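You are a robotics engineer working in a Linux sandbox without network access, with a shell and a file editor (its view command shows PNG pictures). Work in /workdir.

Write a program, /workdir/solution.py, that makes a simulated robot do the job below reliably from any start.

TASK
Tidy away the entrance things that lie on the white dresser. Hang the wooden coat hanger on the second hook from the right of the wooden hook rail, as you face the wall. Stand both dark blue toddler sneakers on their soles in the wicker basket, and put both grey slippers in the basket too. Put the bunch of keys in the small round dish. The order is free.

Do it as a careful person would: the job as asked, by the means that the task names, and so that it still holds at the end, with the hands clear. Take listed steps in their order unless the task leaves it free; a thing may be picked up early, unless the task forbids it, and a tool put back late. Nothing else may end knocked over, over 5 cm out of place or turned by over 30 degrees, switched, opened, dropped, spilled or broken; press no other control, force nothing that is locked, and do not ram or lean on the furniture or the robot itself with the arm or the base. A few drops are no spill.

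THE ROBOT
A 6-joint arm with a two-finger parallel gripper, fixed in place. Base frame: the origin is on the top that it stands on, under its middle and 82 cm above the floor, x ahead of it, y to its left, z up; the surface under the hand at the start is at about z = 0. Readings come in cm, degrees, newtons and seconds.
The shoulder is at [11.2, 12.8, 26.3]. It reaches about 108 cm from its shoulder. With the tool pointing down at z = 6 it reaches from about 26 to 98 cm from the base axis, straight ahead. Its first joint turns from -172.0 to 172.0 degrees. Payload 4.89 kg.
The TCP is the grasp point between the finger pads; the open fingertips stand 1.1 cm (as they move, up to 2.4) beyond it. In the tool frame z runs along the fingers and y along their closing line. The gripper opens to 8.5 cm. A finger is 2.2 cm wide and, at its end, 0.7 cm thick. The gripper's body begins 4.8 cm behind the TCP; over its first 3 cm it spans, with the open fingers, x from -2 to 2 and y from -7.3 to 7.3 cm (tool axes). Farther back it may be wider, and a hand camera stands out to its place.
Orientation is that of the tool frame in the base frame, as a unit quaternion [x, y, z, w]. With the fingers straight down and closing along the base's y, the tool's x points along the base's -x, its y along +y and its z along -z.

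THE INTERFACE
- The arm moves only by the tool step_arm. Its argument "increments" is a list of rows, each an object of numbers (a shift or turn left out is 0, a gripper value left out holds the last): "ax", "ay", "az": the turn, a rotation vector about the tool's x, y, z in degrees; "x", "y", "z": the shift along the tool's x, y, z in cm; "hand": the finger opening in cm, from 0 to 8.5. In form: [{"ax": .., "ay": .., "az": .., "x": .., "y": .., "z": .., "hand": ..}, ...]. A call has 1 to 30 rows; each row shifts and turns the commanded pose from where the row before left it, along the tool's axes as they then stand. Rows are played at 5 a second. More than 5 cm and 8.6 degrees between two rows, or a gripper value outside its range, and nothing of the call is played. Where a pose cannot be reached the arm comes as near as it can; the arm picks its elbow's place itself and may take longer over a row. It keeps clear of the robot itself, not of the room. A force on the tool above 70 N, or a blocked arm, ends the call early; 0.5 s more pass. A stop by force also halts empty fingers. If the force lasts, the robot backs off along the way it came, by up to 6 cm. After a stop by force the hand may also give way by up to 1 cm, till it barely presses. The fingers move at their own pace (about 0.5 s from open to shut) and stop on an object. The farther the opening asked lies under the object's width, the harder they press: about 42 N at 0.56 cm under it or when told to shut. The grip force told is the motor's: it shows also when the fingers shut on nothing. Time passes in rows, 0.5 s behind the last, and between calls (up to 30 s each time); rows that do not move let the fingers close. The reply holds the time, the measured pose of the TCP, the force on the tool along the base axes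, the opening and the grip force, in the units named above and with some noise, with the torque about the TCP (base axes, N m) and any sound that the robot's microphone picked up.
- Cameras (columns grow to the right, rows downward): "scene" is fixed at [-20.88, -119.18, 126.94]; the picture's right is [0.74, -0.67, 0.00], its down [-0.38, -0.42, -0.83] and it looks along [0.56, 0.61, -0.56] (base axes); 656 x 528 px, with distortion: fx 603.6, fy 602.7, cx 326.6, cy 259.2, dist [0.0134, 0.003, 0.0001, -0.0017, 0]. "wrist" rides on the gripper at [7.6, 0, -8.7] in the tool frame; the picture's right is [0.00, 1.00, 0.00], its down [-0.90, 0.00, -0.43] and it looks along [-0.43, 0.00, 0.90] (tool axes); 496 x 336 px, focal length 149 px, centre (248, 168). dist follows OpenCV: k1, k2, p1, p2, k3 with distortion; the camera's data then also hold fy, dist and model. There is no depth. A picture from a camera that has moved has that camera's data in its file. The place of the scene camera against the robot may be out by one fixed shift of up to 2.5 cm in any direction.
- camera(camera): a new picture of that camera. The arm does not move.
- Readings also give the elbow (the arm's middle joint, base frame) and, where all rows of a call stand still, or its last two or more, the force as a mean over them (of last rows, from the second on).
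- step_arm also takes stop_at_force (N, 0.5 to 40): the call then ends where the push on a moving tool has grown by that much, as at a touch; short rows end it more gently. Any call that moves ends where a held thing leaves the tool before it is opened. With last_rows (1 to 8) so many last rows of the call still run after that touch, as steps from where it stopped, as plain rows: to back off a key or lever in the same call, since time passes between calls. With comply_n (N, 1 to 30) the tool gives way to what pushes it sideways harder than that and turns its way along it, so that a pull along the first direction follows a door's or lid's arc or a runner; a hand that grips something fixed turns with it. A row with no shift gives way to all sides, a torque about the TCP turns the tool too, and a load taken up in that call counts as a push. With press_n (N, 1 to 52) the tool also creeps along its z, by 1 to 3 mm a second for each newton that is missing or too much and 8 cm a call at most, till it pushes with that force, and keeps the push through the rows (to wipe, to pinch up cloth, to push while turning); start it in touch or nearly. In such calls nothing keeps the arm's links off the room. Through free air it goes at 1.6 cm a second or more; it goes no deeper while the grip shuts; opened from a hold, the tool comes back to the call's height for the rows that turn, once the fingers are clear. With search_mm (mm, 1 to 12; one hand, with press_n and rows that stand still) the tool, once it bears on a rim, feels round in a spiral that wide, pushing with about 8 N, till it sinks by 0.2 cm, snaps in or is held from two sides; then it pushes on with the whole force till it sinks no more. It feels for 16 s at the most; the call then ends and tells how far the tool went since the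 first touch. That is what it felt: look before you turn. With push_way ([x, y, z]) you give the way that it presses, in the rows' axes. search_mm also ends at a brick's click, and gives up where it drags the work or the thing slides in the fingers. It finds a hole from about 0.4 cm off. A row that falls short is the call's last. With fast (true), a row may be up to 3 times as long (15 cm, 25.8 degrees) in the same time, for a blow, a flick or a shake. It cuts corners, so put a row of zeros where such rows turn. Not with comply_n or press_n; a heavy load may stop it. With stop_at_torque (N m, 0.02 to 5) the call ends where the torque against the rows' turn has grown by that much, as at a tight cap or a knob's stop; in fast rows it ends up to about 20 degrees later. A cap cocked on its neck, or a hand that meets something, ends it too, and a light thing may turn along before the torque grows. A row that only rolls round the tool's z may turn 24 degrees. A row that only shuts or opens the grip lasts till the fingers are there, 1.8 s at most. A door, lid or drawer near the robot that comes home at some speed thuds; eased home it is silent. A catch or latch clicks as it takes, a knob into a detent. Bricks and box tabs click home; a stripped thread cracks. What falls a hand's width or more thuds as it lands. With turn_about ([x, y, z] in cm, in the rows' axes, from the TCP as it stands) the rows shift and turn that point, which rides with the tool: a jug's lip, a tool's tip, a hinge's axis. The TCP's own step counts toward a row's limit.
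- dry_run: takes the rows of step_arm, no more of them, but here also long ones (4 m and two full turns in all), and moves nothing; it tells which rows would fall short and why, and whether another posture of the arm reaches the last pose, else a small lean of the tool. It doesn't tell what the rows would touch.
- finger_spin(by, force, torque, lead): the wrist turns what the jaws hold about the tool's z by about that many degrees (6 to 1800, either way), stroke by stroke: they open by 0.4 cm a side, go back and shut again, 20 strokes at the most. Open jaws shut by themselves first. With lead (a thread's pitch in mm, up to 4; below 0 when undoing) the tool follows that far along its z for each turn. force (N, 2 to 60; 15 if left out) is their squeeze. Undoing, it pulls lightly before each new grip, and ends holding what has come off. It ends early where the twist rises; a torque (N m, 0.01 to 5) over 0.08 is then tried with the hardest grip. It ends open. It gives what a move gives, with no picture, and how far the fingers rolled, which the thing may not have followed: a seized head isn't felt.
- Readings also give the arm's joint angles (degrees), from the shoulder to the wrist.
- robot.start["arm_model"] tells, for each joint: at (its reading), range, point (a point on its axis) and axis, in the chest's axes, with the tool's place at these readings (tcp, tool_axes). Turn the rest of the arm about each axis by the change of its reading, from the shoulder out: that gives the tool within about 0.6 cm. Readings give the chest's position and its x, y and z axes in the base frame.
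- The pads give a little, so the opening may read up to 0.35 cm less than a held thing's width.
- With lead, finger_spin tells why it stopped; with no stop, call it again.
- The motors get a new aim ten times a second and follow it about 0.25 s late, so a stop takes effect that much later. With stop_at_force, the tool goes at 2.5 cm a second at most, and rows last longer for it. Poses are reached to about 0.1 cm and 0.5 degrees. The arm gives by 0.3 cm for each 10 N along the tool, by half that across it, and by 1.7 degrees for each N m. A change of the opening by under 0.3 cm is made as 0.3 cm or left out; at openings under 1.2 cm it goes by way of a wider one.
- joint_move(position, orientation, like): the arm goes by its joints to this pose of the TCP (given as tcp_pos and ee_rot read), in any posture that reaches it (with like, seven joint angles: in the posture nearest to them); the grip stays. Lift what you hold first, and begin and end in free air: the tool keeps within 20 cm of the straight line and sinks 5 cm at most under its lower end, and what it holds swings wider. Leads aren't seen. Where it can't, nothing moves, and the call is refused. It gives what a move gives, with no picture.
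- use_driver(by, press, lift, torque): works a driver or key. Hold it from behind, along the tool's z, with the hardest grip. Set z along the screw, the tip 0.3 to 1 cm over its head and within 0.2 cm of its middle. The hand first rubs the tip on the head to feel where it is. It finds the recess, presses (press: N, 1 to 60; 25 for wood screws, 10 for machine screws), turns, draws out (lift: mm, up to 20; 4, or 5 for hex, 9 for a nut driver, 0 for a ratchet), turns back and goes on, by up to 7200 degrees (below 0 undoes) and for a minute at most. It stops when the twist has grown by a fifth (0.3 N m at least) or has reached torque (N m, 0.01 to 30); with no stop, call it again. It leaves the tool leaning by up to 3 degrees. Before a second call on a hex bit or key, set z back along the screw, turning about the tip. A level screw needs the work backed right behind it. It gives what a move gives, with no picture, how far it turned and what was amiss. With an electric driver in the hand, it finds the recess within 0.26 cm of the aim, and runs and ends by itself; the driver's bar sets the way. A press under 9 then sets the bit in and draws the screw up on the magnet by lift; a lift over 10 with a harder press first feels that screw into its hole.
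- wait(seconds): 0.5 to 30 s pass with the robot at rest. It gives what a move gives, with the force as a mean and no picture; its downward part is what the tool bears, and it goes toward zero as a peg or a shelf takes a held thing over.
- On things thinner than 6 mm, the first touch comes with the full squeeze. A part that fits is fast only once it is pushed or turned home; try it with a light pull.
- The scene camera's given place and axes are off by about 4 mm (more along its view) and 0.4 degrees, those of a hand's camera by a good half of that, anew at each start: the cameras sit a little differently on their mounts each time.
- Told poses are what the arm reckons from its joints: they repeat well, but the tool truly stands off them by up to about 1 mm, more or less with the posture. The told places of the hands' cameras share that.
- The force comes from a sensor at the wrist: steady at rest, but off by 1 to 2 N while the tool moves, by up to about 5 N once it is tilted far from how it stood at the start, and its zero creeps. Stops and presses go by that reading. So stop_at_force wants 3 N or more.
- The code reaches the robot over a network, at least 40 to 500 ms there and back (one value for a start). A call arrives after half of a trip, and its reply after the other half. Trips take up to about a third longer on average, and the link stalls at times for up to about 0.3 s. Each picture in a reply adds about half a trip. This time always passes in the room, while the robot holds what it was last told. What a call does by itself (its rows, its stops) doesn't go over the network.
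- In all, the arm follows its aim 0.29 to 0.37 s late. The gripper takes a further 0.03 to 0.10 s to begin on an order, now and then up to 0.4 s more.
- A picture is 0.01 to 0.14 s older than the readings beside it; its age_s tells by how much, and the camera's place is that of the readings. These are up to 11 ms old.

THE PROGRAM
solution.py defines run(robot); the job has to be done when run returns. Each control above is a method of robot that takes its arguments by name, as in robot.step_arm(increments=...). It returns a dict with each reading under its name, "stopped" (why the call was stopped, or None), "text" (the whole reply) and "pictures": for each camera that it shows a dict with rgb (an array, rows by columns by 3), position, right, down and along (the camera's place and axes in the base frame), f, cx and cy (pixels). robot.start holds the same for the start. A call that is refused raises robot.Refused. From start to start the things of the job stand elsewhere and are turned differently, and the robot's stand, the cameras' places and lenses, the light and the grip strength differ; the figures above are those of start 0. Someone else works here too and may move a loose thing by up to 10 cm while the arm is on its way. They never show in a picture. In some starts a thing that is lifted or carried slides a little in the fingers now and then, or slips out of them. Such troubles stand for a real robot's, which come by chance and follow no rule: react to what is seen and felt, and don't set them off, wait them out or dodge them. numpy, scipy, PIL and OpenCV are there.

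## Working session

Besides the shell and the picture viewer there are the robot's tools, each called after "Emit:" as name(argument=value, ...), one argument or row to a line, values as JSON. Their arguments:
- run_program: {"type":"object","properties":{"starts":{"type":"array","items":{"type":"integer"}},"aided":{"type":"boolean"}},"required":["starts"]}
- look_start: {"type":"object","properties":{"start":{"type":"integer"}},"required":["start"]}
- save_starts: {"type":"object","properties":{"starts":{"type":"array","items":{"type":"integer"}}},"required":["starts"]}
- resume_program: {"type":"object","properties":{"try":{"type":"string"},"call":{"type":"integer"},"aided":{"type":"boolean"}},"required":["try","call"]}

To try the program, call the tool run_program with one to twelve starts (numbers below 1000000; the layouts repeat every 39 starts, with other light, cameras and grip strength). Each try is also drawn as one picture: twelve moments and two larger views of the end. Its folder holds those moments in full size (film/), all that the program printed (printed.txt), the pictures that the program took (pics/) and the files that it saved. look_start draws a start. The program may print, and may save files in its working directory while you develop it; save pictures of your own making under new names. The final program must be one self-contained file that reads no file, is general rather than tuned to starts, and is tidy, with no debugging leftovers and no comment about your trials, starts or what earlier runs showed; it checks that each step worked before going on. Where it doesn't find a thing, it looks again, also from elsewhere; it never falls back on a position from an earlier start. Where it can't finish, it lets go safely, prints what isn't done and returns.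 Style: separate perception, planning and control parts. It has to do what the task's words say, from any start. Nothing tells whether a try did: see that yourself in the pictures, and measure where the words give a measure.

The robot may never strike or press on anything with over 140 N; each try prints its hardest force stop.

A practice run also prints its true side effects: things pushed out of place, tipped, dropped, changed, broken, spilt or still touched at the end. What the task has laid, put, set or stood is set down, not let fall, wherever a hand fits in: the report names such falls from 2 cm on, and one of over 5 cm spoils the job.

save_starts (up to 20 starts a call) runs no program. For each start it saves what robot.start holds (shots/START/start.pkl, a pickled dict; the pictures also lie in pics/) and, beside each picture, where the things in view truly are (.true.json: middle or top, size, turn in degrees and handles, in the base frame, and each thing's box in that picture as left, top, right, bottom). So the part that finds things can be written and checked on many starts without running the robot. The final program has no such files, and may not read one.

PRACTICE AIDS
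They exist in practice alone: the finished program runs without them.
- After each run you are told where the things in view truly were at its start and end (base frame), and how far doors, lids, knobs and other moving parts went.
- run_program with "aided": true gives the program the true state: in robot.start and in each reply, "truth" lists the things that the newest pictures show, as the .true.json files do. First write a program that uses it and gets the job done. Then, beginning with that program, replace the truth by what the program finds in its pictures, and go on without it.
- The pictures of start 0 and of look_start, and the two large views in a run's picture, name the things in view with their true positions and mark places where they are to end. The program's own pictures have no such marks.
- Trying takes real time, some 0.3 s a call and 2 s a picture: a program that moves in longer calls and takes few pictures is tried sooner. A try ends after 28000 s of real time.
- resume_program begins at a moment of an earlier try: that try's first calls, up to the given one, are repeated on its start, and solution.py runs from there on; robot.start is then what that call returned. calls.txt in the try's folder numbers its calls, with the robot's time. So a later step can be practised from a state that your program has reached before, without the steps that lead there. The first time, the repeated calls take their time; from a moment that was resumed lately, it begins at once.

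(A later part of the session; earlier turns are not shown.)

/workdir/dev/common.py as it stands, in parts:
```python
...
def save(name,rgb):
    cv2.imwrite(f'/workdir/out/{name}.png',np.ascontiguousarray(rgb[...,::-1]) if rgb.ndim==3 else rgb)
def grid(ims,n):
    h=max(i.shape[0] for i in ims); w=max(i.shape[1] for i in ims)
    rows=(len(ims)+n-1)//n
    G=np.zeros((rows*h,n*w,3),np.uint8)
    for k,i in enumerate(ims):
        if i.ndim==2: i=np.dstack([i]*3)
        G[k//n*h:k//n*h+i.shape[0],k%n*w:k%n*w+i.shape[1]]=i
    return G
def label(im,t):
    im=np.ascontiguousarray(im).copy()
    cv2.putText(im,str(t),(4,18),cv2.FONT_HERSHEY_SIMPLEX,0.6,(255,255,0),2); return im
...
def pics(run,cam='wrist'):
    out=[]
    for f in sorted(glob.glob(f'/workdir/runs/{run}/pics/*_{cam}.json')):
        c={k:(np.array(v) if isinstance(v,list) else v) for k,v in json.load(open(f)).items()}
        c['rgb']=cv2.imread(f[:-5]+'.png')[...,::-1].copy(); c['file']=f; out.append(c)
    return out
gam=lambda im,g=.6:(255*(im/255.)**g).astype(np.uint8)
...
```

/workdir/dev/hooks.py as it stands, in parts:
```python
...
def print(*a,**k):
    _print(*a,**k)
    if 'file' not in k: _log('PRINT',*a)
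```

```bash
cd /workdir/dev; cat src/40_planning.py
```

```text
# =============================================================================
# Planning: what is in the way, routes, and where to look, grip and let go
# =============================================================================

ROBOT_STAND = [Box(Pose(), (-16, -19, 0), (19, 14, 10.5)),      # base plate
               Box(Pose(), (-1.5, -7.5, 0), (13.5, 7.5, 33)),   # first joint
               Box(Pose(), (-12, -19, 0), (-4, -11, 85)),       # mast
               Box(Pose(), (-14, -21, 82), (0, -7, 98))]        # mast head
UPPER_ARM_BALLS = np.vstack([[[0, 14, 0, 6.3]], ball_row((0, 13.8, 8), (0, 13.8, 35), 4.8, 5),
                             [[0, 14, UPPER_ARM, 6.3]]])
FOREARM_BALLS = np.vstack([[[0, 2, 0, 6.2]], ball_row((0, 0.7, 8), (0, 0.7, 32), 4.2, 5),
                           ball_row((0, -1.5, FOREARM), (0, 6, FOREARM), 4.3, 3)])
WRIST_BALLS = ball_row((-2.2, 0, 0), (6, 0, 0), 4.3, 3)
FINGER_BALLS = 12                            # the first of hand_balls
CARRYING_HEIGHT = BASKET_HEIGHT + 2.5


def hand_balls(opening):
    """Balls that cover the hand, in the tool frame."""
    tip, pad = fingertip(opening), opening / 2
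    sides = list(itertools.product((-1, 1), (-1, 1)))
    knuckle = (4.7 + 0.13 * opening - 0.004 * opening ** 2 + 0.35, -6.3 - 0.28 * opening)
    balls = [[0.5 * a, b * (pad + 0.65), tip - back, 0.65]
             for back in (0.65, 1.9, 3.2) for a, b in sides]
    for y, z in np.linspace((pad + 2.15, tip - 5.1), knuckle, 3):
        balls += [[a, b * y, z, 1.1] for a, b in sides]
    balls += [[0, 2.2, -8.8, 3.0], [0, -2.2, -8.8, 3.0], [-4, 0, -10.7, 2.1],
              [8.2, 0.6, -10, 2.0], [8.2, -0.6, -10, 2.0], [5.3, 0, -12, 1.2]]
    return np.vstack([balls, ball_row((0, 0, -12.8), (0, 0, -26.5), 4.3, 5)])


def placed(balls, frame):
    return np.c_[frame.world(balls[:, :3]), balls[:, 3]]


def robot_balls(q, tool, opening):
    """Balls that cover what the wrist camera can see of the robot."""
    balls = [placed(hand_balls(opening)[:-8], tool)]
    if q is not None:
        upper, fore = link_frames(q)[:2]
        balls += [placed(UPPER_ARM_BALLS, upper), placed(FOREARM_BALLS, fore)]
    return np.vstack(balls)


def lowest(balls):
    return float((balls[:, 2] - balls[:, 3]).min())


def ball_gap(some, others):
    spans = cdist(some[:, :3], others[:, :3]) - some[:, 3:] - others[:, 3]
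    return float(spans.min(initial=np.inf))


def box_gap(balls, boxes):
    return min([float((box.distance(balls[:, :3]) - balls[:, 3]).min()) for box in boxes],
               default=np.inf)


@dataclass
class Obstacles:
    """What the robot has to keep off, besides itself and the dresser's top."""
    boxes: list = field(default_factory=list)
    balls: np.ndarray = field(default_factory=lambda: np.zeros((0, 4)))

    def gap(self, balls):
        return min(box_gap(balls, self.boxes), ball_gap(balls, self.balls))

    def clearance(self, q, opening, load=None):
        """The least gap of the robot, with its load, to anything."""
        upper, fore, wrist, tool = link_frames(q)
        upper, fore = placed(UPPER_ARM_BALLS, upper), placed(FOREARM_BALLS, fore)
        wrist, hand = placed(WRIST_BALLS, wrist), placed(hand_balls(opening), tool)
        arm = np.vstack([upper[3:], fore, wrist, hand[FINGER_BALLS:]])
        front = hand if load is None else np.vstack([hand, placed(load, tool)])
        every = np.vstack([upper[3:], fore, wrist, front])
        return min(self.gap(every), lowest(arm),
                   box_gap(every, ROBOT_STAND), ball_gap(np.vstack([wrist, front]), upper),
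                   ball_gap(front, fore[:6]), ball_gap(front, fore[6:]) + 0.8, wrist_gap(q))

    def clearance_along(self, poses, opening, load=None):
        """The least gap, or spare reach, over tool poses that follow each other."""
        path = joints_along(poses)
        if path is None:
            return -np.inf
        return min(min(self.clearance(q, opening, load), spare_reach(q)) for q in path)


def wall_boxes(wall, with_fittings=True):
    """The wall, and the layer before it in which hooks and cupboards stand out."""
    boxes = [Box(wall, (-200, 0, -10), (200, 50, 250))]
    if with_fittings:
        boxes.append(Box(wall, (-200, -11.5, 36), (200, 0, 80)))
    return boxes


def basket_walls(basket):
    walls = []
    for turn in range(4):
        out, half = BASKET_INSIDE[turn % 2], BASKET_OUTSIDE[1 - turn % 2]
        foot = basket @ Pose(R=rot_z(90 * turn)) @ Pose((out, 0, 0), rot_y(BASKET_FLARE))
        walls.append(Box(foot, (0, -half, 0), (1.5, half, BASKET_HEIGHT + 0.2)))
    return walls


def near_obstacles(scene, *without):
    """For work close to the dresser, each thing counts with its own shape."""
    things = [sighting.balls for sighting in scene.sightings(*without)]
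    return Obstacles(wall_boxes(scene.wall) + basket_walls(scene.basket.pose),
                     np.vstack([scene.clutter, *things]))


def travel_obstacles(scene, held=None):
    """For free travel, all that lies on the dresser counts as one layer of clutter."""
    if scene.wall is None:
        return Obstacles()
    clutter = Box(Pose(), (-200, -200, -10), (200, 200, CLUTTER_HEIGHT))
    basket = Box(scene.basket.pose, (*-BASKET_OUTSIDE, 0), (*BASKET_OUTSIDE, BASKET_HEIGHT))
    obstacles = Obstacles(wall_boxes(scene.wall) + [clutter, basket] + scene.keep_out)
    if scene.hanger.sighting and held is not scene.hanger:
        obstacles.balls = scene.hanger.sighting.balls
    return obstacles


def plan_route(start, goal, obstacles, opening, load=None):
    """Joint angles to pass through from start to goal, or None if no way is clear."""
    def gap(q):
        return obstacles.clearance(q, opening, load)

    def clear(a, b):
        steps = np.linspace(a, b, 2 + int(np.abs(b - a) @ (0.4, 0.4, 0.3, 0.15, 0.15, 0.15)))
        near_end = np.minimum(np.abs(steps - start).max(1), np.abs(steps - goal).max(1)) < 12
        return all(gap(q) >= (end_margin if near else margin) for q, near in zip(steps, near_end))

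    def shifted(q, inward, rise):
        tool = tool_at(q)
        return joints_for(tool.moved(rise * UP - inward * heading(bearing(tool.p - SHOULDER))))

    ends = min(gap(start), gap(goal))
    margin, end_margin = np.clip(ends - 0.3, 0.8, 2.0), min(ends - 0.3, 2.0)
    routes = [[start, goal]]
    for inward, rise in [(0, 6), (0, 12), (8, 8), (8, 18), (18, 0), (18, 12), (-10, 12), (30, 10)]:
        a, b = shifted(start, inward, rise), shifted(goal, inward, rise)
        routes += [[start, *via, goal] for via in ([a], [b], [a, b])
                   if all(q is not None for q in via)]
    for swing, lift, bend in itertools.product((0, -25, 25, -50, 50), (5, 25), (105, 75)):
        hub = (start + goal) / 2
        hub[:5] = hub[0] + swing, lift, bend, lift + bend, 90
        routes.append([start, hub, goal])
        routes.append([start, np.r_[hub[:5], start[5]], np.r_[hub[:5], goal[5]], goal])
    routes.sort(key=lambda r: np.sum(np.abs(np.diff(r, axis=0)) @ (1, 1, 0.7, 0.3, 0.3, 0.1)))
    return next((r for r in routes if all(map(clear, r, r[1:]))), None)


def plan_rise(tool, load):
    """Where the tool has to go for its load to clear the basket; None if it need not or cannot."""
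    lack = CARRYING_HEIGHT - lowest(placed(load, tool))
    inward = heading(bearing(SHOULDER - tool.p))
    goals = (tool.moved(lack * UP + nearer * inward) for nearer in range(0, 13, 2) if lack > 1.5)
    return next((goal for goal in goals if (path := joints_along(tool.line_to(goal)))
                 and spare_reach(path[-1]) > 1), None)


def plan_look(target, toward, distance, obstacles, now, wide=None):
    """A tool pose whose camera sees target from about that direction and distance.

    The target comes to lie in the part of the picture that the hand leaves free,
    and the picture's long side along the direction wide, if one is given.
    """
    toward = unit(toward)
    side = unit(np.cross(toward, UP if abs(toward[2]) < 0.9 else (1, 0, 0)))
    base = np.c_[side, np.cross(toward, side), toward]
    options = []
    for tilt in range(0, 61, 10):
        for way, roll, scale in itertools.product(range(0, 360 if tilt else 1, 45),
                                                  range(0, 360, 30), (1, 1.25, 1.55)):
            axes = base @ rot_z(way) @ rot_x(tilt) @ rot_z(roll - way)
            pose = Pose(target - axes @ (LENS + (0, 0, distance * scale)), axes)
            q = joints_for(pose)
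            if q is not None:
                effort = np.abs(q - now) @ (0.05, 0.05, 0.05, 0.05, 0.05, 0.08)
                askew = 0 if wide is None else 50 * (1 - (axes[:, 1] @ wide) ** 2)
                options.append((askew + tilt + 60 * (scale - 1) + effort, q, pose))
    options.sort(key=lambda option: option[0])
    return next((pose for _, q, pose in options
                 if obstacles.clearance(q, FULL_OPENING) > 2.5), None)


@dataclass
class Grasp:
    """Where the tool takes a thing, how wide it opens, and where it comes from."""
    tool: Pose
    opening: float
    hover: Pose
    near: Pose
    slide: np.ndarray = None         # for a thing that is only drawn along: by how much
    makeshift: bool = False          # it only serves to lay the thing down better

    @staticmethod
    def at(tool, opening, run=7.0):
        return Grasp(tool, opening, tool.back(run).moved((13 - run) * UP), tool.back(run))

    def carried(self, motion):
        """The same grasp of the thing after it has made a motion."""
        return replace(self, tool=motion @ self.tool, hover=motion @ self.hover,
                       near=motion @ self.near)

    def clearance(self, obstacles, enough):
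        gap = obstacles.clearance_along([self.tool], self.opening)
        if gap < enough:
            return gap
        poses = [self.hover, *self.near.line_to(self.tool, 4)]
        return obstacles.clearance_along(poses, self.opening)


@dataclass
class Drop:
    """Where the tool sets a thing down, and where it comes from."""
    tool: Pose
    hover: Pose


def best_of(options, clearance_of, enough, least=0.0):
    """The cheapest (cost, option) that is clear enough, else the best trade of both.

    clearance_of takes an option and the gap under which it is of no interest.
    """
    chosen, value = None, -np.inf
    for cost, option in sorted(options, key=lambda pair: pair[0]):
        wanted = max(least, (value + cost) / 30)
        if wanted >= enough:
            break
        gap = clearance_of(option, wanted)
        if gap >= wanted:
            chosen, value = option, 30 * min(gap, enough) - cost
    return chosen


def best_grasp(options, make, obstacles, enough, least=0.0):
    option = best_of(options, lambda o, gap: make(*o).clearance(obstacles, gap), enough, least)
    return None if option is None else make(*option)


def low_grasp(point, yaw, pitch, opening, lean=0.0):
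    """A grasp whose open fingertips reach down to the height of the point."""
    low_corner = FINGER_HALF_WIDTH * abs(sin(pitch)) + opening / 2 * abs(sin(lean))
    tips = Pose(np.add(point, low_corner * UP), tool_axes(yaw, pitch, lean))
    return Grasp.at(tips.back(fingertip(opening)), opening, run=5.0)


def spare_places(wall, margin):
    """Places on the dresser in easy reach, by a margin farther from its edge than the robot."""
    area = Box(wall, (-30, wall.local(SHOULDER)[1] + margin, 0), (60, -24, 0))
    return [place for place in area.floor(3).reshape(-1, 3) if 42 < apart(place, SHOULDER) < 82]


# ---- Shoes ------------------------------------------------------------------

def roll_of(shoe):
    """How far a shoe is rolled about its length."""
    return bearing((shoe.R[2, 2], shoe.R[2, 1]))


def plan_shoe_grasp(sighting, obstacles):
    """Take a shoe across its waist, tilting only as far as room and reach ask."""
    kind, shoe = sighting.kind, sighting.pose
    roll = roll_of(shoe)
    square = (roll + 45) % 90 - 45                   # the lean at which the pads lie flat on it
    if abs(roll) < 45:
        places = [(x, 0, 4.0 if kind is SNEAKER else 3.6) for x in (-1.5, -2.5, -3.8)]
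    else:                                            # shallow, to leave its lower edge free
        places = [(x, sin(roll) * (kind is SNEAKER), 2.1) for x in (1.2, 2.6)]
    options = []
    for flip, place, skew, (opening, aside), pitch, lean in itertools.product(
            (0, 180), places, (0, -7, 7), ((7.2, 0), (6.2, 0), (7.8, 1.1), (7.8, -1.1)),
            (0, 12, 24, 36, -12, -24), (0, 8, -8, 16, -16, 24, -24, 32, -32)):
        askew = abs(lean - square * cos(flip))
        cost = (10 * (flip > 0) + 5 * places.index(place) + abs(skew) + 8 * (opening != 7.2)
                + 0.5 * abs(pitch) + 1.2 * askew)
        options.append((cost, (flip, place, skew, opening, aside, pitch, lean)))

    def grasp(flip, place, skew, opening, aside, pitch, lean):
        point = shoe.world(place) + aside * heading(shoe.yaw + 90)
        low_corner = fingertip(4) + (opening / 2 + 0.7) * abs(sin(lean)) + 0.4 * abs(sin(pitch))
        point[2] = max(point[2], sighting.floor + low_corner + 0.5)
        return Grasp.at(Pose(point, tool_axes(shoe.yaw + flip + skew, pitch, lean)), opening)

    return best_grasp(options, grasp, obstacles, enough=1.2, least=-0.3)


def plan_shoe_drop(load, now, frame, spots, obstacles, most_tilt, leans):
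    """Set a held shoe down across a frame's x, on one of its spots: (cost, x, y).

    Beside a wall the hand only has room if it leans away, and the shoe with it.
    Of equally good ways, the one nearest to the tool's pose now is taken.
    """
    kind, hold, width = load.kind, load.hold, load.free_opening
    balls, corners = load.balls, hold.world(kind.corners)
    middle = hold.world(kind.corners.mean(0) * UP)
    toe_turn, here = bearing(tool_axes(0) @ hold.R[:, 0]), frame.local(now.world(middle))
    options = []
    for toe, lean, pitch in itertools.product((90, -90), range(-leans, leans + 1, 4),
                                              range(-36, 37, 6)):
        axes = frame.R @ tool_axes(toe - toe_turn, pitch, lean)
        shoe = Pose(R=axes @ hold.R)
        slope = np.degrees(np.arcsin(abs(shoe.R[2, 0])))
        if shoe.tilt <= most_tilt and slope < 20:
            cost = (1.5 if kind is SNEAKER else 0.3) * abs(roll_of(shoe)) + 1.5 * slope \
                + 0.2 * abs(lean) + 0.1 * abs(pitch) + 0.15 * now.gap(Pose(R=axes))[1]
            options += [(cost + extra + 0.8 * np.hypot(x - here[0], y - here[1]), (axes, x, y))
                        for extra, x, y in spots]

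    def drop(axes, x, y):
        spot = frame.world((x, y, 0)) - axes @ middle
        spot[2] = frame.p[2] - (corners @ axes.T)[:, 2].min()
        return Drop(Pose(spot, axes), Pose(spot + (BASKET_HEIGHT + 2.0) * UP, axes))

    def clearance(option, wanted):
        d = drop(*option)
        gap = obstacles.clearance_along([d.tool], width)
        if gap < wanted:
            return gap
        return min(gap, obstacles.clearance_along(d.hover.line_to(d.tool), width - 1, balls) + 0.4)

    option = best_of(options, clearance, enough=0.7, least=-0.6)
    return None if option is None else drop(*option)


def plan_shoe_in_basket(load, now, basket, obstacles):
    """Slippers go to the basket's ends; that leaves its middle for the sneakers to stand in."""
    if load.kind is SLIPPER:
        slots, most_tilt = (10.8, 10.4, 9.6, 8.5, 6.5, 4.0, 0.0), 180
    else:
        slots, most_tilt = (3.75, 4.3, 3.2, 5.2, 2.2, 0.0, 6.5, 8.0), 16
    spots = [(12 * abs(slot - slots[0]) + 5 * abs(across), side * slot, across)
             for slot in slots for side in (1, -1) for across in (0, 0.8, -0.8)]
    floor = basket.moved(BASKET_FLOOR * UP)
    return plan_shoe_drop(load, now, floor, spots, obstacles, most_tilt, leans=28)


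def plan_shoe_aside(load, now, wall, obstacles):
    """Stand a shoe on a free part of the dresser, so nearly upright that it rolls onto its sole."""
    place = max(spare_places(wall, 2), key=lambda p: obstacles.gap(np.array([[*p[:2], 3, 0]])))
    frame = Pose(place, rot_z(bearing(place - SHOULDER)))
    spots = [(abs(x) + abs(y), x, y) for x in (0, -5, 5) for y in (0, -5, 5)]
    return plan_shoe_drop(load, now, frame, spots, obstacles, most_tilt=180, leans=56)


# ---- The hanger -------------------------------------------------------------

HANGER_OPENING = 6.3

# The way of the loop's middle onto a hook, in the hook's frame, and how far the
# hanger's foot is swung out from the wall, so that its wood clears the lower prong.
THREADING = np.array([[0.0, -16.0, 70.4, 26], [0.0, -9.7, 70.4, 26], [0.0, -8.2, 69.5, 26],
                      [0.2, -7.0, 68.1, 26], [0.5, -6.25, 66.5, 26], [0.6, -5.5, 65.2, 23],
                      [0.5, -4.9, 64.3, 14]])


def plan_threading(hook, hold, obstacles, skews=(0, 4, -4, 8, -8, 12, -12)):
    """Tool poses that bring a held hanger before the bare wall, to the hook and onto it.

    The hanger is turned a little askew to the wall if the arm asks for that.
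    """
    def path(skew):
        return [hanger_at(hook, hold.R[2, 2] > 0, *step, skew) @ hold.inverse()
                for step in (THREADING[0] - (0, 2, 12, 0), *THREADING)]

    skew = best_of([(abs(skew), skew) for skew in skews],
                   lambda skew, _: obstacles.clearance_along(path(skew), HANGER_OPENING),
                   enough=1.2, least=0.3)
    return None if skew is None else path(skew)


def plan_hanger_grasp(sighting, obstacles, hook, at_wall):
    """Take an arm of the hanger near its middle, so that the hand can also hang it up."""
    hanger = sighting.pose
    faces = [face for face in (hanger, hanger @ HANGER_OVERTURNED) if face.tilt < 120]
    slants = [(a, 0) for a in (0, 5, -5, 10, -10)] + [(0, a) for a in (4, -4, 8, -8)]
    options = [(4 * (out - 6.5) + abs(pitch) + 2 * abs(lean) + 3 * abs(skew),
                (face, side * out, pitch, lean, skew))
               for face, side, out, pitch, (lean, skew) in itertools.product(
                   faces, (-1, 1), (6.5, 7.5, 9, 10.5), range(-40, 41, 4), slants)]

    def grasp(face, out, pitch, lean, skew):
        point = hanger_arm(out) * (1, 1, 0)
        deeper = np.clip(face.world(point)[2] - 2.0, 0, 1.0)         # where there is room under it
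        point[2] = (fingertip(3.5) - fingertip(HANGER_OPENING)) * cos(pitch) - deeper - 0.05
        inward = HANGER_SLOPE if out < 0 else 180 - HANGER_SLOPE
        return low_grasp(point, inward + skew, pitch, HANGER_OPENING, lean).carried(face)

    def clearance(option, wanted):
        g = grasp(*option)
        gap = g.clearance(obstacles, wanted)
        if gap < wanted or plan_threading(hook, g.tool.inverse() @ hanger, at_wall, (0, 4, -4)):
            return gap
        return -np.inf

    option = best_of(options, clearance, enough=1.2)
    return plan_hanger_rescue(sighting, obstacles) if option is None else grasp(*option)


def plan_hanger_rescue(sighting, obstacles):
    """Take a hanger that lies awkwardly by any part of its wood that the fingers get round."""
    parts = [(8 + 2 * abs(x), HANGER_BAR.mean(0) + (x, 0, 0), 0, 15) for x in range(-12, 13, 3)]
    parts += [(3 * (out - 6), hanger_arm(side * out), -side * HANGER_SLOPE, 90)
              for side in (-1, 1) for out in (6, 9, 12, 15)]
    options = []
    for (cost, point, along, step), flip, pitch in itertools.product(
            parts, (0, 180), range(-45, 46, 15)):
        for roll in range(0, 360, step):
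            tool = sighting.pose @ Pose(point, tool_axes(along + flip, pitch, roll))
            tips = np.abs(tool.R[2]) @ (FINGER_HALF_WIDTH, HANGER_OPENING / 2 + 0.7, fingertip(2))
            short = max(0, tips - tool.p[2])                     # the dresser keeps it up
            if tool.tilt > 100 and short < 2.0:
                options.append((cost + 0.3 * abs(pitch) + 20 * abs(sin(roll)) - 0.2 * tool.tilt,
                                tool.moved(short * UP)))

    def clearance(tool, wanted):
        rest = sighting.balls[np.linalg.norm(sighting.balls[:, :3] - tool.p, axis=1) > 5]
        return Grasp.at(tool, HANGER_OPENING).clearance(
            replace(obstacles, balls=np.vstack([obstacles.balls, rest])), wanted)

    tool = best_of(options, clearance, enough=1.8, least=0.2)
    return None if tool is None else replace(Grasp.at(tool, HANGER_OPENING), makeshift=True)


def plan_hanger_aside(hold, wall, obstacles):
    """The grasp that lays the held hanger on a free place, as flat as the hand allows, or None."""
    face = hold if hold.R[2, 2] < 0 else hold @ HANGER_OVERTURNED
    axis = unit(np.cross(UP, face.R[2]))
    for tipping in range(0, 91, 5):                  # till the hand is clear of the dresser
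        tipped = Pose(R=Rotation.from_rotvec(tipping * axis, degrees=True).as_matrix())
        tool = tipped.moved(-lowest(placed(HANGER.balls, tipped)) * UP) @ face.inverse()
        if lowest(placed(hand_balls(HANGER_OPENING)[FINGER_BALLS:], tool)) > 1.5:
            break
    tool = tool.moved(-0.8 * UP)                     # the balls stand out from the wood
    options = [(abs(apart(place, SHOULDER) - 75) + 0.3 * abs(turn),
                Pose(place, wall.R @ rot_z(turn)))
               for place in spare_places(wall, 12) for turn in range(-175, 176, 25)]

    def grasp(place):
        return Grasp.at(place @ tool, HANGER_OPENING, run=5.0)

    def room(place, wanted):
        gap = obstacles.gap(placed(HANGER.balls, place))
        return gap if gap < wanted else min(gap, grasp(place).clearance(obstacles, 0) + 1.5)

    place = best_of(options, room, enough=3.0, least=1.5)
    return None if place is None else grasp(place)


# ---- The keys ---------------------------------------------------------------

def plan_keys_pinch(sighting, obstacles):
    """Pinch the flat keys between their ring and an upper key's tip; that takes an upright hand."""
    options = [(0.2 * abs(angle) + 2 * pitch, (angle, side, pitch))
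               for angle, side, pitch in itertools.product(KEY_FAN[1:], (90, -90), (0, 4))]

    def grasp(angle, side, pitch):
        middle = sighting.pose.world(KEY_RING + (KEY_LENGTH - KEY_RING_RADIUS) / 2 * heading(angle))
        yaw = sighting.pose.yaw + angle + side
        return low_grasp((*middle[:2], 0), yaw, pitch, FULL_OPENING)

    return best_grasp(options, grasp, obstacles, enough=1.0, least=0.2)


def plan_keys_slide(sighting, obstacles, wall):
    """Press the shut fingers on the keys and draw them to where they can be pinched.

    They go no nearer to the dresser's front edge than they, or the robot, already are.
    """
    keys = sighting.pose
    inward = bearing(SHOULDER - keys.p)
    front = min(wall.local(keys.p)[1], wall.local(SHOULDER)[1])

    def room(shift, wanted):
        end = replace(sighting, pose=keys.moved(shift))
        if wall.local(end.pose.p)[1] < front or plan_keys_pinch(end, obstacles) is None:
            return -np.inf
        start = obstacles.gap(sighting.balls)
        way = min(obstacles.gap(placed(sighting.balls, Pose(share * shift)))
                  for share in np.linspace(0.2, 1, 9))
        return way if way < start - 0.1 else max(way, 1.0)

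    shifts = [(length + 0.1 * abs(turn), length * heading(inward + turn))
              for length in range(4, 32, 2) for turn in range(-75, 76, 15)
              if apart(keys.p + length * heading(inward + turn), SHOULDER) < 88]
    shift = best_of(shifts, room, enough=1.5, least=0.2)
    if shift is None:
        return None

    def press(turn, pitch):
        axes = tool_axes(inward + 180 + turn, pitch)
        edge = (-FINGER_HALF_WIDTH * np.sign(pitch), 0, fingertip(0))
        heads = keys.world((-0.6, 0.4, KEYS_HEIGHT))
        return Grasp.at(Pose(heads - axes @ edge, axes), 0.0, run=4.0)

    def clearance(option, wanted):
        return min(press(*option).carried(Pose(share * shift)).clearance(obstacles, wanted)
                   for share in (0, 0.5, 1))

    options = [(pitch + 0.1 * abs(turn), (turn, pitch))
               for pitch in range(5, 61, 5) for turn in range(-40, 41, 5)]
    option = best_of(options, clearance, enough=1.0)
    return None if option is None else replace(press(*option), slide=shift)


def plan_keys_grasp(sighting, obstacles, wall):
    return plan_keys_pinch(sighting, obstacles) or plan_keys_slide(sighting, obstacles, wall)


def plan_keys_drop(dish, load, joints, obstacles):
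    """Lower the keys over the dish's middle till the opened fingertips are just over its side."""
    outward, width = bearing(dish.p - SHOULDER), load.free_opening
    middle = load.hold.world((-0.1, 0, 0.35))
    tips = block((-FINGER_HALF_WIDTH, FINGER_HALF_WIDTH), (-width / 2 - 0.7, width / 2 + 0.7),
                 (fingertip(width - 1),))

    def drop(turn, pitch):
        axes = tool_axes(outward + turn, pitch)
        reach = (tips - middle) @ axes.T
        side = np.interp(np.hypot(reach[:, 0], reach[:, 1]), (DISH_FLOOR_RADIUS, DISH_RADIUS),
                         (DISH_FLOOR, DISH_HEIGHT))
        tool = Pose(dish.p + (side - reach[:, 2]).max() * UP - axes @ middle, axes)
        return Drop(tool, tool.back(4).moved(8 * UP))

    def clearance(option, wanted):
        d = drop(*option)
        q = joints_for(d.tool, slack=-2)
        if q is None or abs(q[5] - joints[5]) > 165:             # the wrist would have to unwind
            return -np.inf
        return obstacles.clearance_along(d.hover.line_to(d.tool, 3), width)

    yaw = tool_at(joints).yaw
    options = [(pitch + 0.02 * abs(wrap(outward + turn - yaw)), (turn, pitch))
               for pitch in range(0, 61, 3) for turn in range(-180, 180, 5 if pitch else 20)]
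    option = best_of(options, clearance, enough=1.0)
    return None if option is None else drop(*option)


def plan_keys_carry(load, now, drop, obstacles):
    """Tool poses that take the keys to above their drop, no higher than the dish's rim asks.

    They are only held by the fingertips, so they are kept close over the bare dresser.
    """
    height = DISH_HEIGHT + 0.4 - lowest(placed(load.balls, Pose(R=drop.tool.R)))
    start, end = (Pose((*pose.p[:2], height), pose.R) for pose in (now, drop.tool))
    aside = heading(bearing(end.p - start.p) + 90)

    def path(detour, turned):
        corner = Pose(start.toward(end, 0.5).p + detour * aside, start.toward(end, turned).R)
        return [*start.line_to(corner, 7)[:-1], *corner.line_to(end, 7)]

    options = [(2 * abs(detour) - turned, (detour, turned))
               for detour in range(-15, 16, 3) for turned in (0.5, 1)]
    option = best_of(options, lambda o, _: obstacles.clearance_along(path(*o), load.free_opening,
                                                                     load.balls), 3.0, least=0.5)
    return None if option is None else path(*option)
```

```bash
cd /workdir/dev; python -c "
from common import *
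P=pics('037_start232')
sel=[c for c in P if int(c['file'].split('/')[-1][:3]) in (134,137,139,143,160,162,185,187,190)]
save('a',grid([label(gam(c['rgb'],.8),c['file'].split('/')[-1][:3]) for c in sel],3))
"
```

```text
(no output)
```

View /workdir/out/a.png

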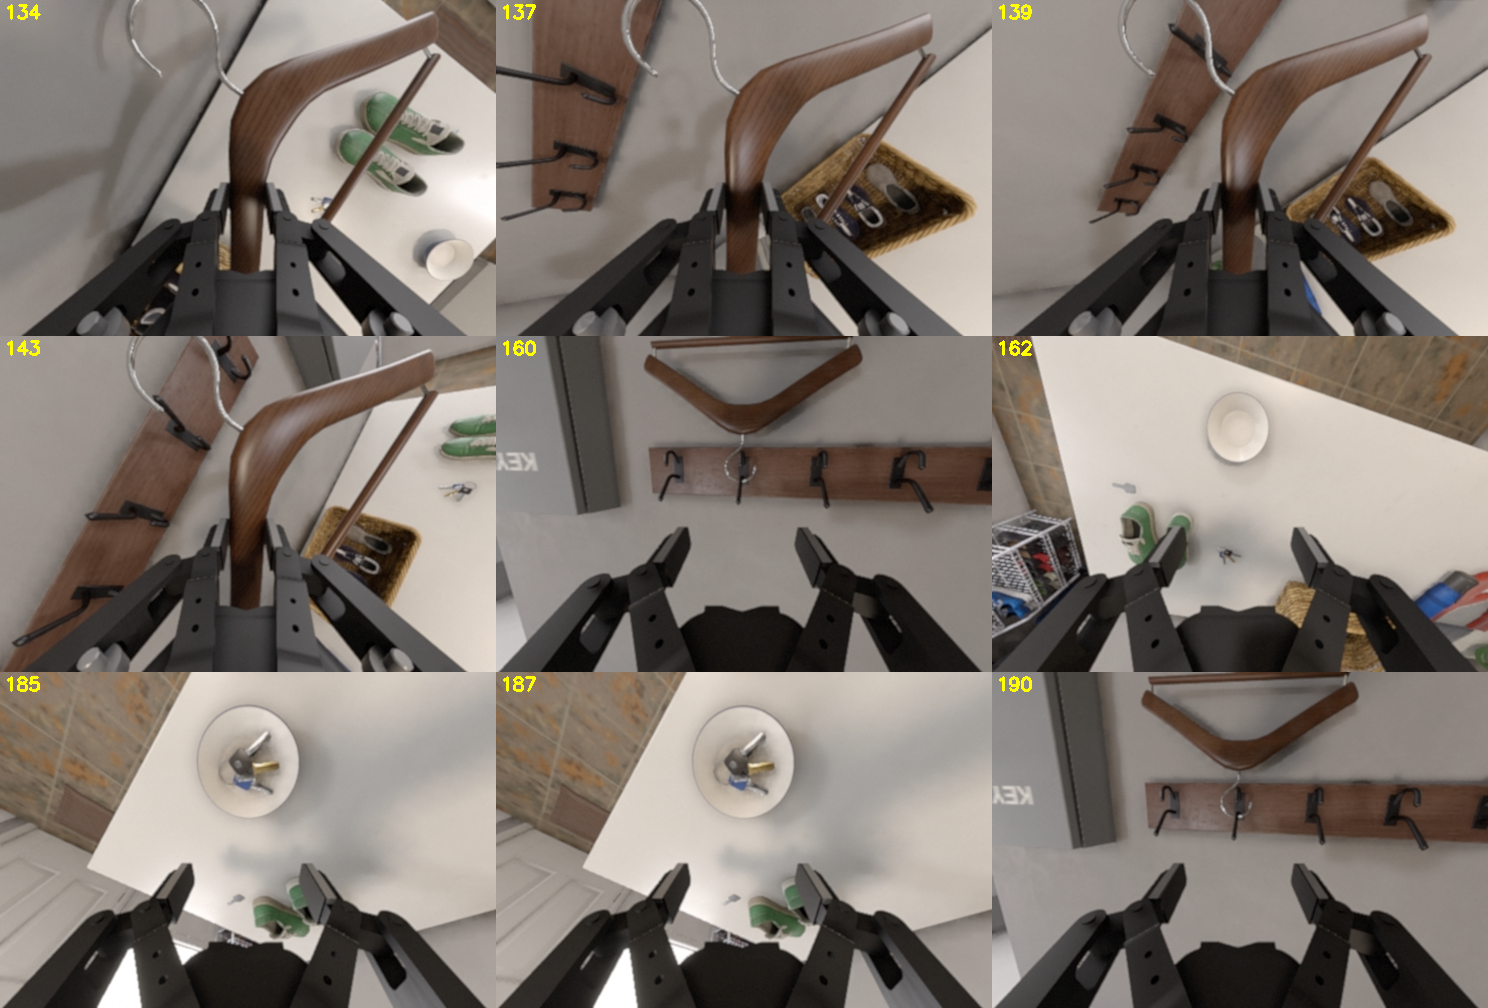

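```bash
cd /workdir/dev; cat ../runs/037_start224/printed.txt; ls ../runs/037_start224/pics | grep png | tail -22 | tr '\n' ' '; sed -n 225,262p ../runs/037_start224/calls.txt | cut -c1-260; cat src/50_control.py; grep -n "KEY\|DISH" src/20_things.py
```

```text
Trouble: the hanger slipped out of the fingers.
Everything is tidied away.
214_wrist.png 221_wrist.png 223_wrist.png 226_wrist.png 228_wrist.png 230_wrist.png 240_wrist.png 246_wrist.png 248_wrist.png 251_wrist.png 253_wrist.png 255_wrist.png 257_wrist.png 259_wrist.png 268_wrist.png 275_wrist.png 277_wrist.png 279_wrist.png 281_wrist.png 283_wrist.png 286_wrist.png 288_wrist.png 225 479.5 s step_arm
226 480.9 s step_arm
227 482.5 s step_arm
228 483.5 s step_arm
229 483.6 s camera
230 485.9 s step_arm
231 487.8 s step_arm
232 489.2 s step_arm
233 491.8 s step_arm
234 493.6 s step_arm
235 493.7 s camera
236 495.3 s step_arm
237 495.4 s camera
238 501.1 s step_arm
239 501.2 s camera
240 507.6 s step_arm
241 507.7 s camera
242 510.4 s step_arm
243 510.7 s camera
244 513.1 s step_arm
245 513.3 s camera
246 516.0 s step_arm
247 516.1 s camera

# =============================================================================
# Control: moving the arm and the fingers
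# =============================================================================

class Trouble(Exception):
    """A step could not be done as planned."""


class OutOfReach(Trouble):
    """The arm could not get to a pose."""


class Arm:
    """The robot's controls in terms of tool poses."""

    MAX_ROWS = 30
    WARY_FORCE = 20                          # after a bump, it feels its way with this force

    def __init__(self, robot):
        self.robot = robot
        self._read(robot.start)
        self.aim = self.pose                 # the commanded pose
        self.bumps = 0

    def _read(self, reply):
        self.pose = Pose(reply["tcp_pos"], Rotation.from_quat(reply["ee_rot"]).as_matrix())
        self.joints = np.delete(np.array(reply["joint angles"], float), 2)
        self.opening = float(reply["gripper_width"])
        self.squeeze = float(reply["gripper_force"])
        self.force = np.array(reply["contact_force"], float)
        self.stopped = reply["stopped"] or ""

    def _play(self, poses, opening=None, touch=None):
        """One call through the poses.  True if it ran to its end."""
        rows = []
        for before, after in zip([self.aim, *poses], poses):
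            steps = [*before.local(after.p), *before.turn_to(after)]
            rows.append(dict(zip(("x", "y", "z", "ax", "ay", "az"), map(float, steps))))
            if opening is not None:
                rows[-1]["hand"] = float(np.clip(opening, 0, FULL_OPENING))
        options = {"stop_at_force": touch or self.WARY_FORCE} if touch or self.bumps else {}
        try:
            self._read(self.robot.step_arm(increments=rows, **options))
        except self.robot.Refused as refusal:
            raise Trouble(f"a move was refused ({refusal})") from None
        distance, angle = self.pose.gap(poses[-1])
        arrived = not self.stopped and distance < 1.0 and angle < 3.0
        self.aim = poses[-1] if arrived else self.pose
        if "blocked" in self.stopped or ("limit" if touch else "force") in self.stopped:
            self.bumps += 1
            raise Trouble("the arm bumped into something")
        return arrived

    def _follow(self, path, step, opening=None, touch=None):
        """Follow closely spaced poses, starting and ending gently."""
        gaps = np.array([a.gap(b) for a, b in zip(path, path[1:])])
        marks = np.r_[0, np.cumsum((gaps / (step, min(8.0, 2.5 * step))).max(1) + 1e-9)]
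        calls = int(np.ceil(marks[-1] / (self.MAX_ROWS - 3)))
        length = marks[-1] / calls
        count = int(np.ceil(length + 2)) if length > 1 else 1
        pace = np.minimum(1, np.minimum(np.arange(1, count + 1), np.arange(count, 0, -1)) / 3)
        for call in range(calls):
            at = np.interp(length * (call + np.cumsum(pace) / pace.sum()), marks, range(len(path)))
            index = np.minimum(at.astype(int), len(path) - 2)
            poses = [path[i].toward(path[i + 1], a - i) for i, a in zip(index, at)]
            if not self._play(poses, opening, touch):
                return False
        return True

    def straight(self, goal, step=2.0, touch=None, opening=None):
        """Move in a straight line; with touch, stop at that force.  True on arrival."""
        if joints_along(self.aim.line_to(goal, 9), slack=3) is None:
            raise OutOfReach("a straight move leads out of reach")
        return self._follow([self.aim, goal], step, opening, touch)

    def through(self, poses, step=2.0):
        """Move through closely spaced poses.  True on arrival."""
        return self._follow([self.aim, *poses], step)

    def along(self, route, goal, step=4.0, opening=None):
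        """Move through a route of joint angles to the goal.  True on arrival."""
        path = [self.aim]
        for a, b in zip(route, route[1:]):
            path += map(tool_at, np.linspace(a, b, 2 + int(np.abs(b - a).max() / 2))[1:])
        path[-1] = goal
        return self._follow(path, step, opening)

    def fingers(self, opening):
        return self._play([self.aim] * 2, opening)

    def release(self, opening):
        """Open the fingers; if one is underneath, it stays where it is."""
        across = self.aim.R[:, 1] * np.sign(self.aim.R[2, 1])
        if across[2] > sin(40):
            self._play([self.aim.moved(across * (opening - self.opening) / 2)] * 2, opening)
        if not self.fingers(opening):
            self.fingers(opening)

    def pinch_flat(self, tool):
        """Shut on something thin, with the fingertips gliding over the dresser."""
        self.straight(tool.moved(-UP), step=0.5, touch=4)
        tips, opening = self.pose.back(-fingertip(self.opening)).moved(0.02 * UP), self.opening
        while opening > 4.5 and self.squeeze < 6:
            opening -= 0.45
            self._play([tips.back(fingertip(opening))] * 2, opening)
        self.fingers(self.opening - 0.6)

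    def holds(self):
        return self.opening > 0.35 and self.squeeze > 4

    def rest(self, seconds):
        self._read(self.robot.wait(seconds=seconds))

    def picture(self):
        return self.robot.camera(camera="wrist")["pictures"]["wrist"]

122:KEY_RING, KEY_RING_RADIUS = np.array([-2.2, 0.0, 0.0]), 1.3
123:KEY_LENGTH, KEY_FAN, KEYS_HEIGHT = 5.7, (-30, 0, 30), 0.7
129:                   KEY_RING + np.outer((3.0, KEY_LENGTH), heading(angle)) + 0.35 * UP, 0.38)
130:              for angle in KEY_FAN]
131:    heads = [Solid(colour, Pose(KEY_RING, rot_z(angle)).world(
134:    ring = Wire("metal", arc(KEY_RING + 0.3 * UP, KEY_RING_RADIUS, 80, 280, 9), 0.1, weight=0.4)
141:KEYS = key_bunch([("blue", -30), ("any", 0), ("dark", 30)])
142:KEYS_OVERTURNED = key_bunch([("dark", -30), ("any", 0), ("blue", 30)])
144:DISH_RADIUS, DISH_HEIGHT = 5.5, 2.4
145:DISH_FLOOR_RADIUS, DISH_FLOOR = 3.0, 0.8
146:DISH = Kind("dish", [
147:    Solid("smooth", arc((0, 0, DISH_HEIGHT), DISH_RADIUS - 0.5), weight=0.4, outlined=False),
148:    Wire("line", arc((0, 0, DISH_HEIGHT), DISH_RADIUS, count=37), 0.4)],
149:    np.vstack([np.c_[arc((0, 0, 1.9), DISH_RADIUS - 0.5, count=31), np.full(31, 0.6)],
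```

```bash
cd /workdir/dev; python -c "
from common import *
P=pics('037_start224')
sel=[c for c in P if 222<=int(c['file'].split('/')[-1][:3])<=256]
print([c['file'].split('/')[-1][:3] for c in sel])
save('a',grid([label(gam(c['rgb'],.8),c['file'].split('/')[-1][:3]) for c in sel[:9]],3))
"; cat ../runs/037_start227/printed.txt
```

```text
['223', '226', '228', '230', '240', '246', '248', '251', '253', '255']
Trouble: the hanger has sagged in the fingers.
Everything is tidied away.
```

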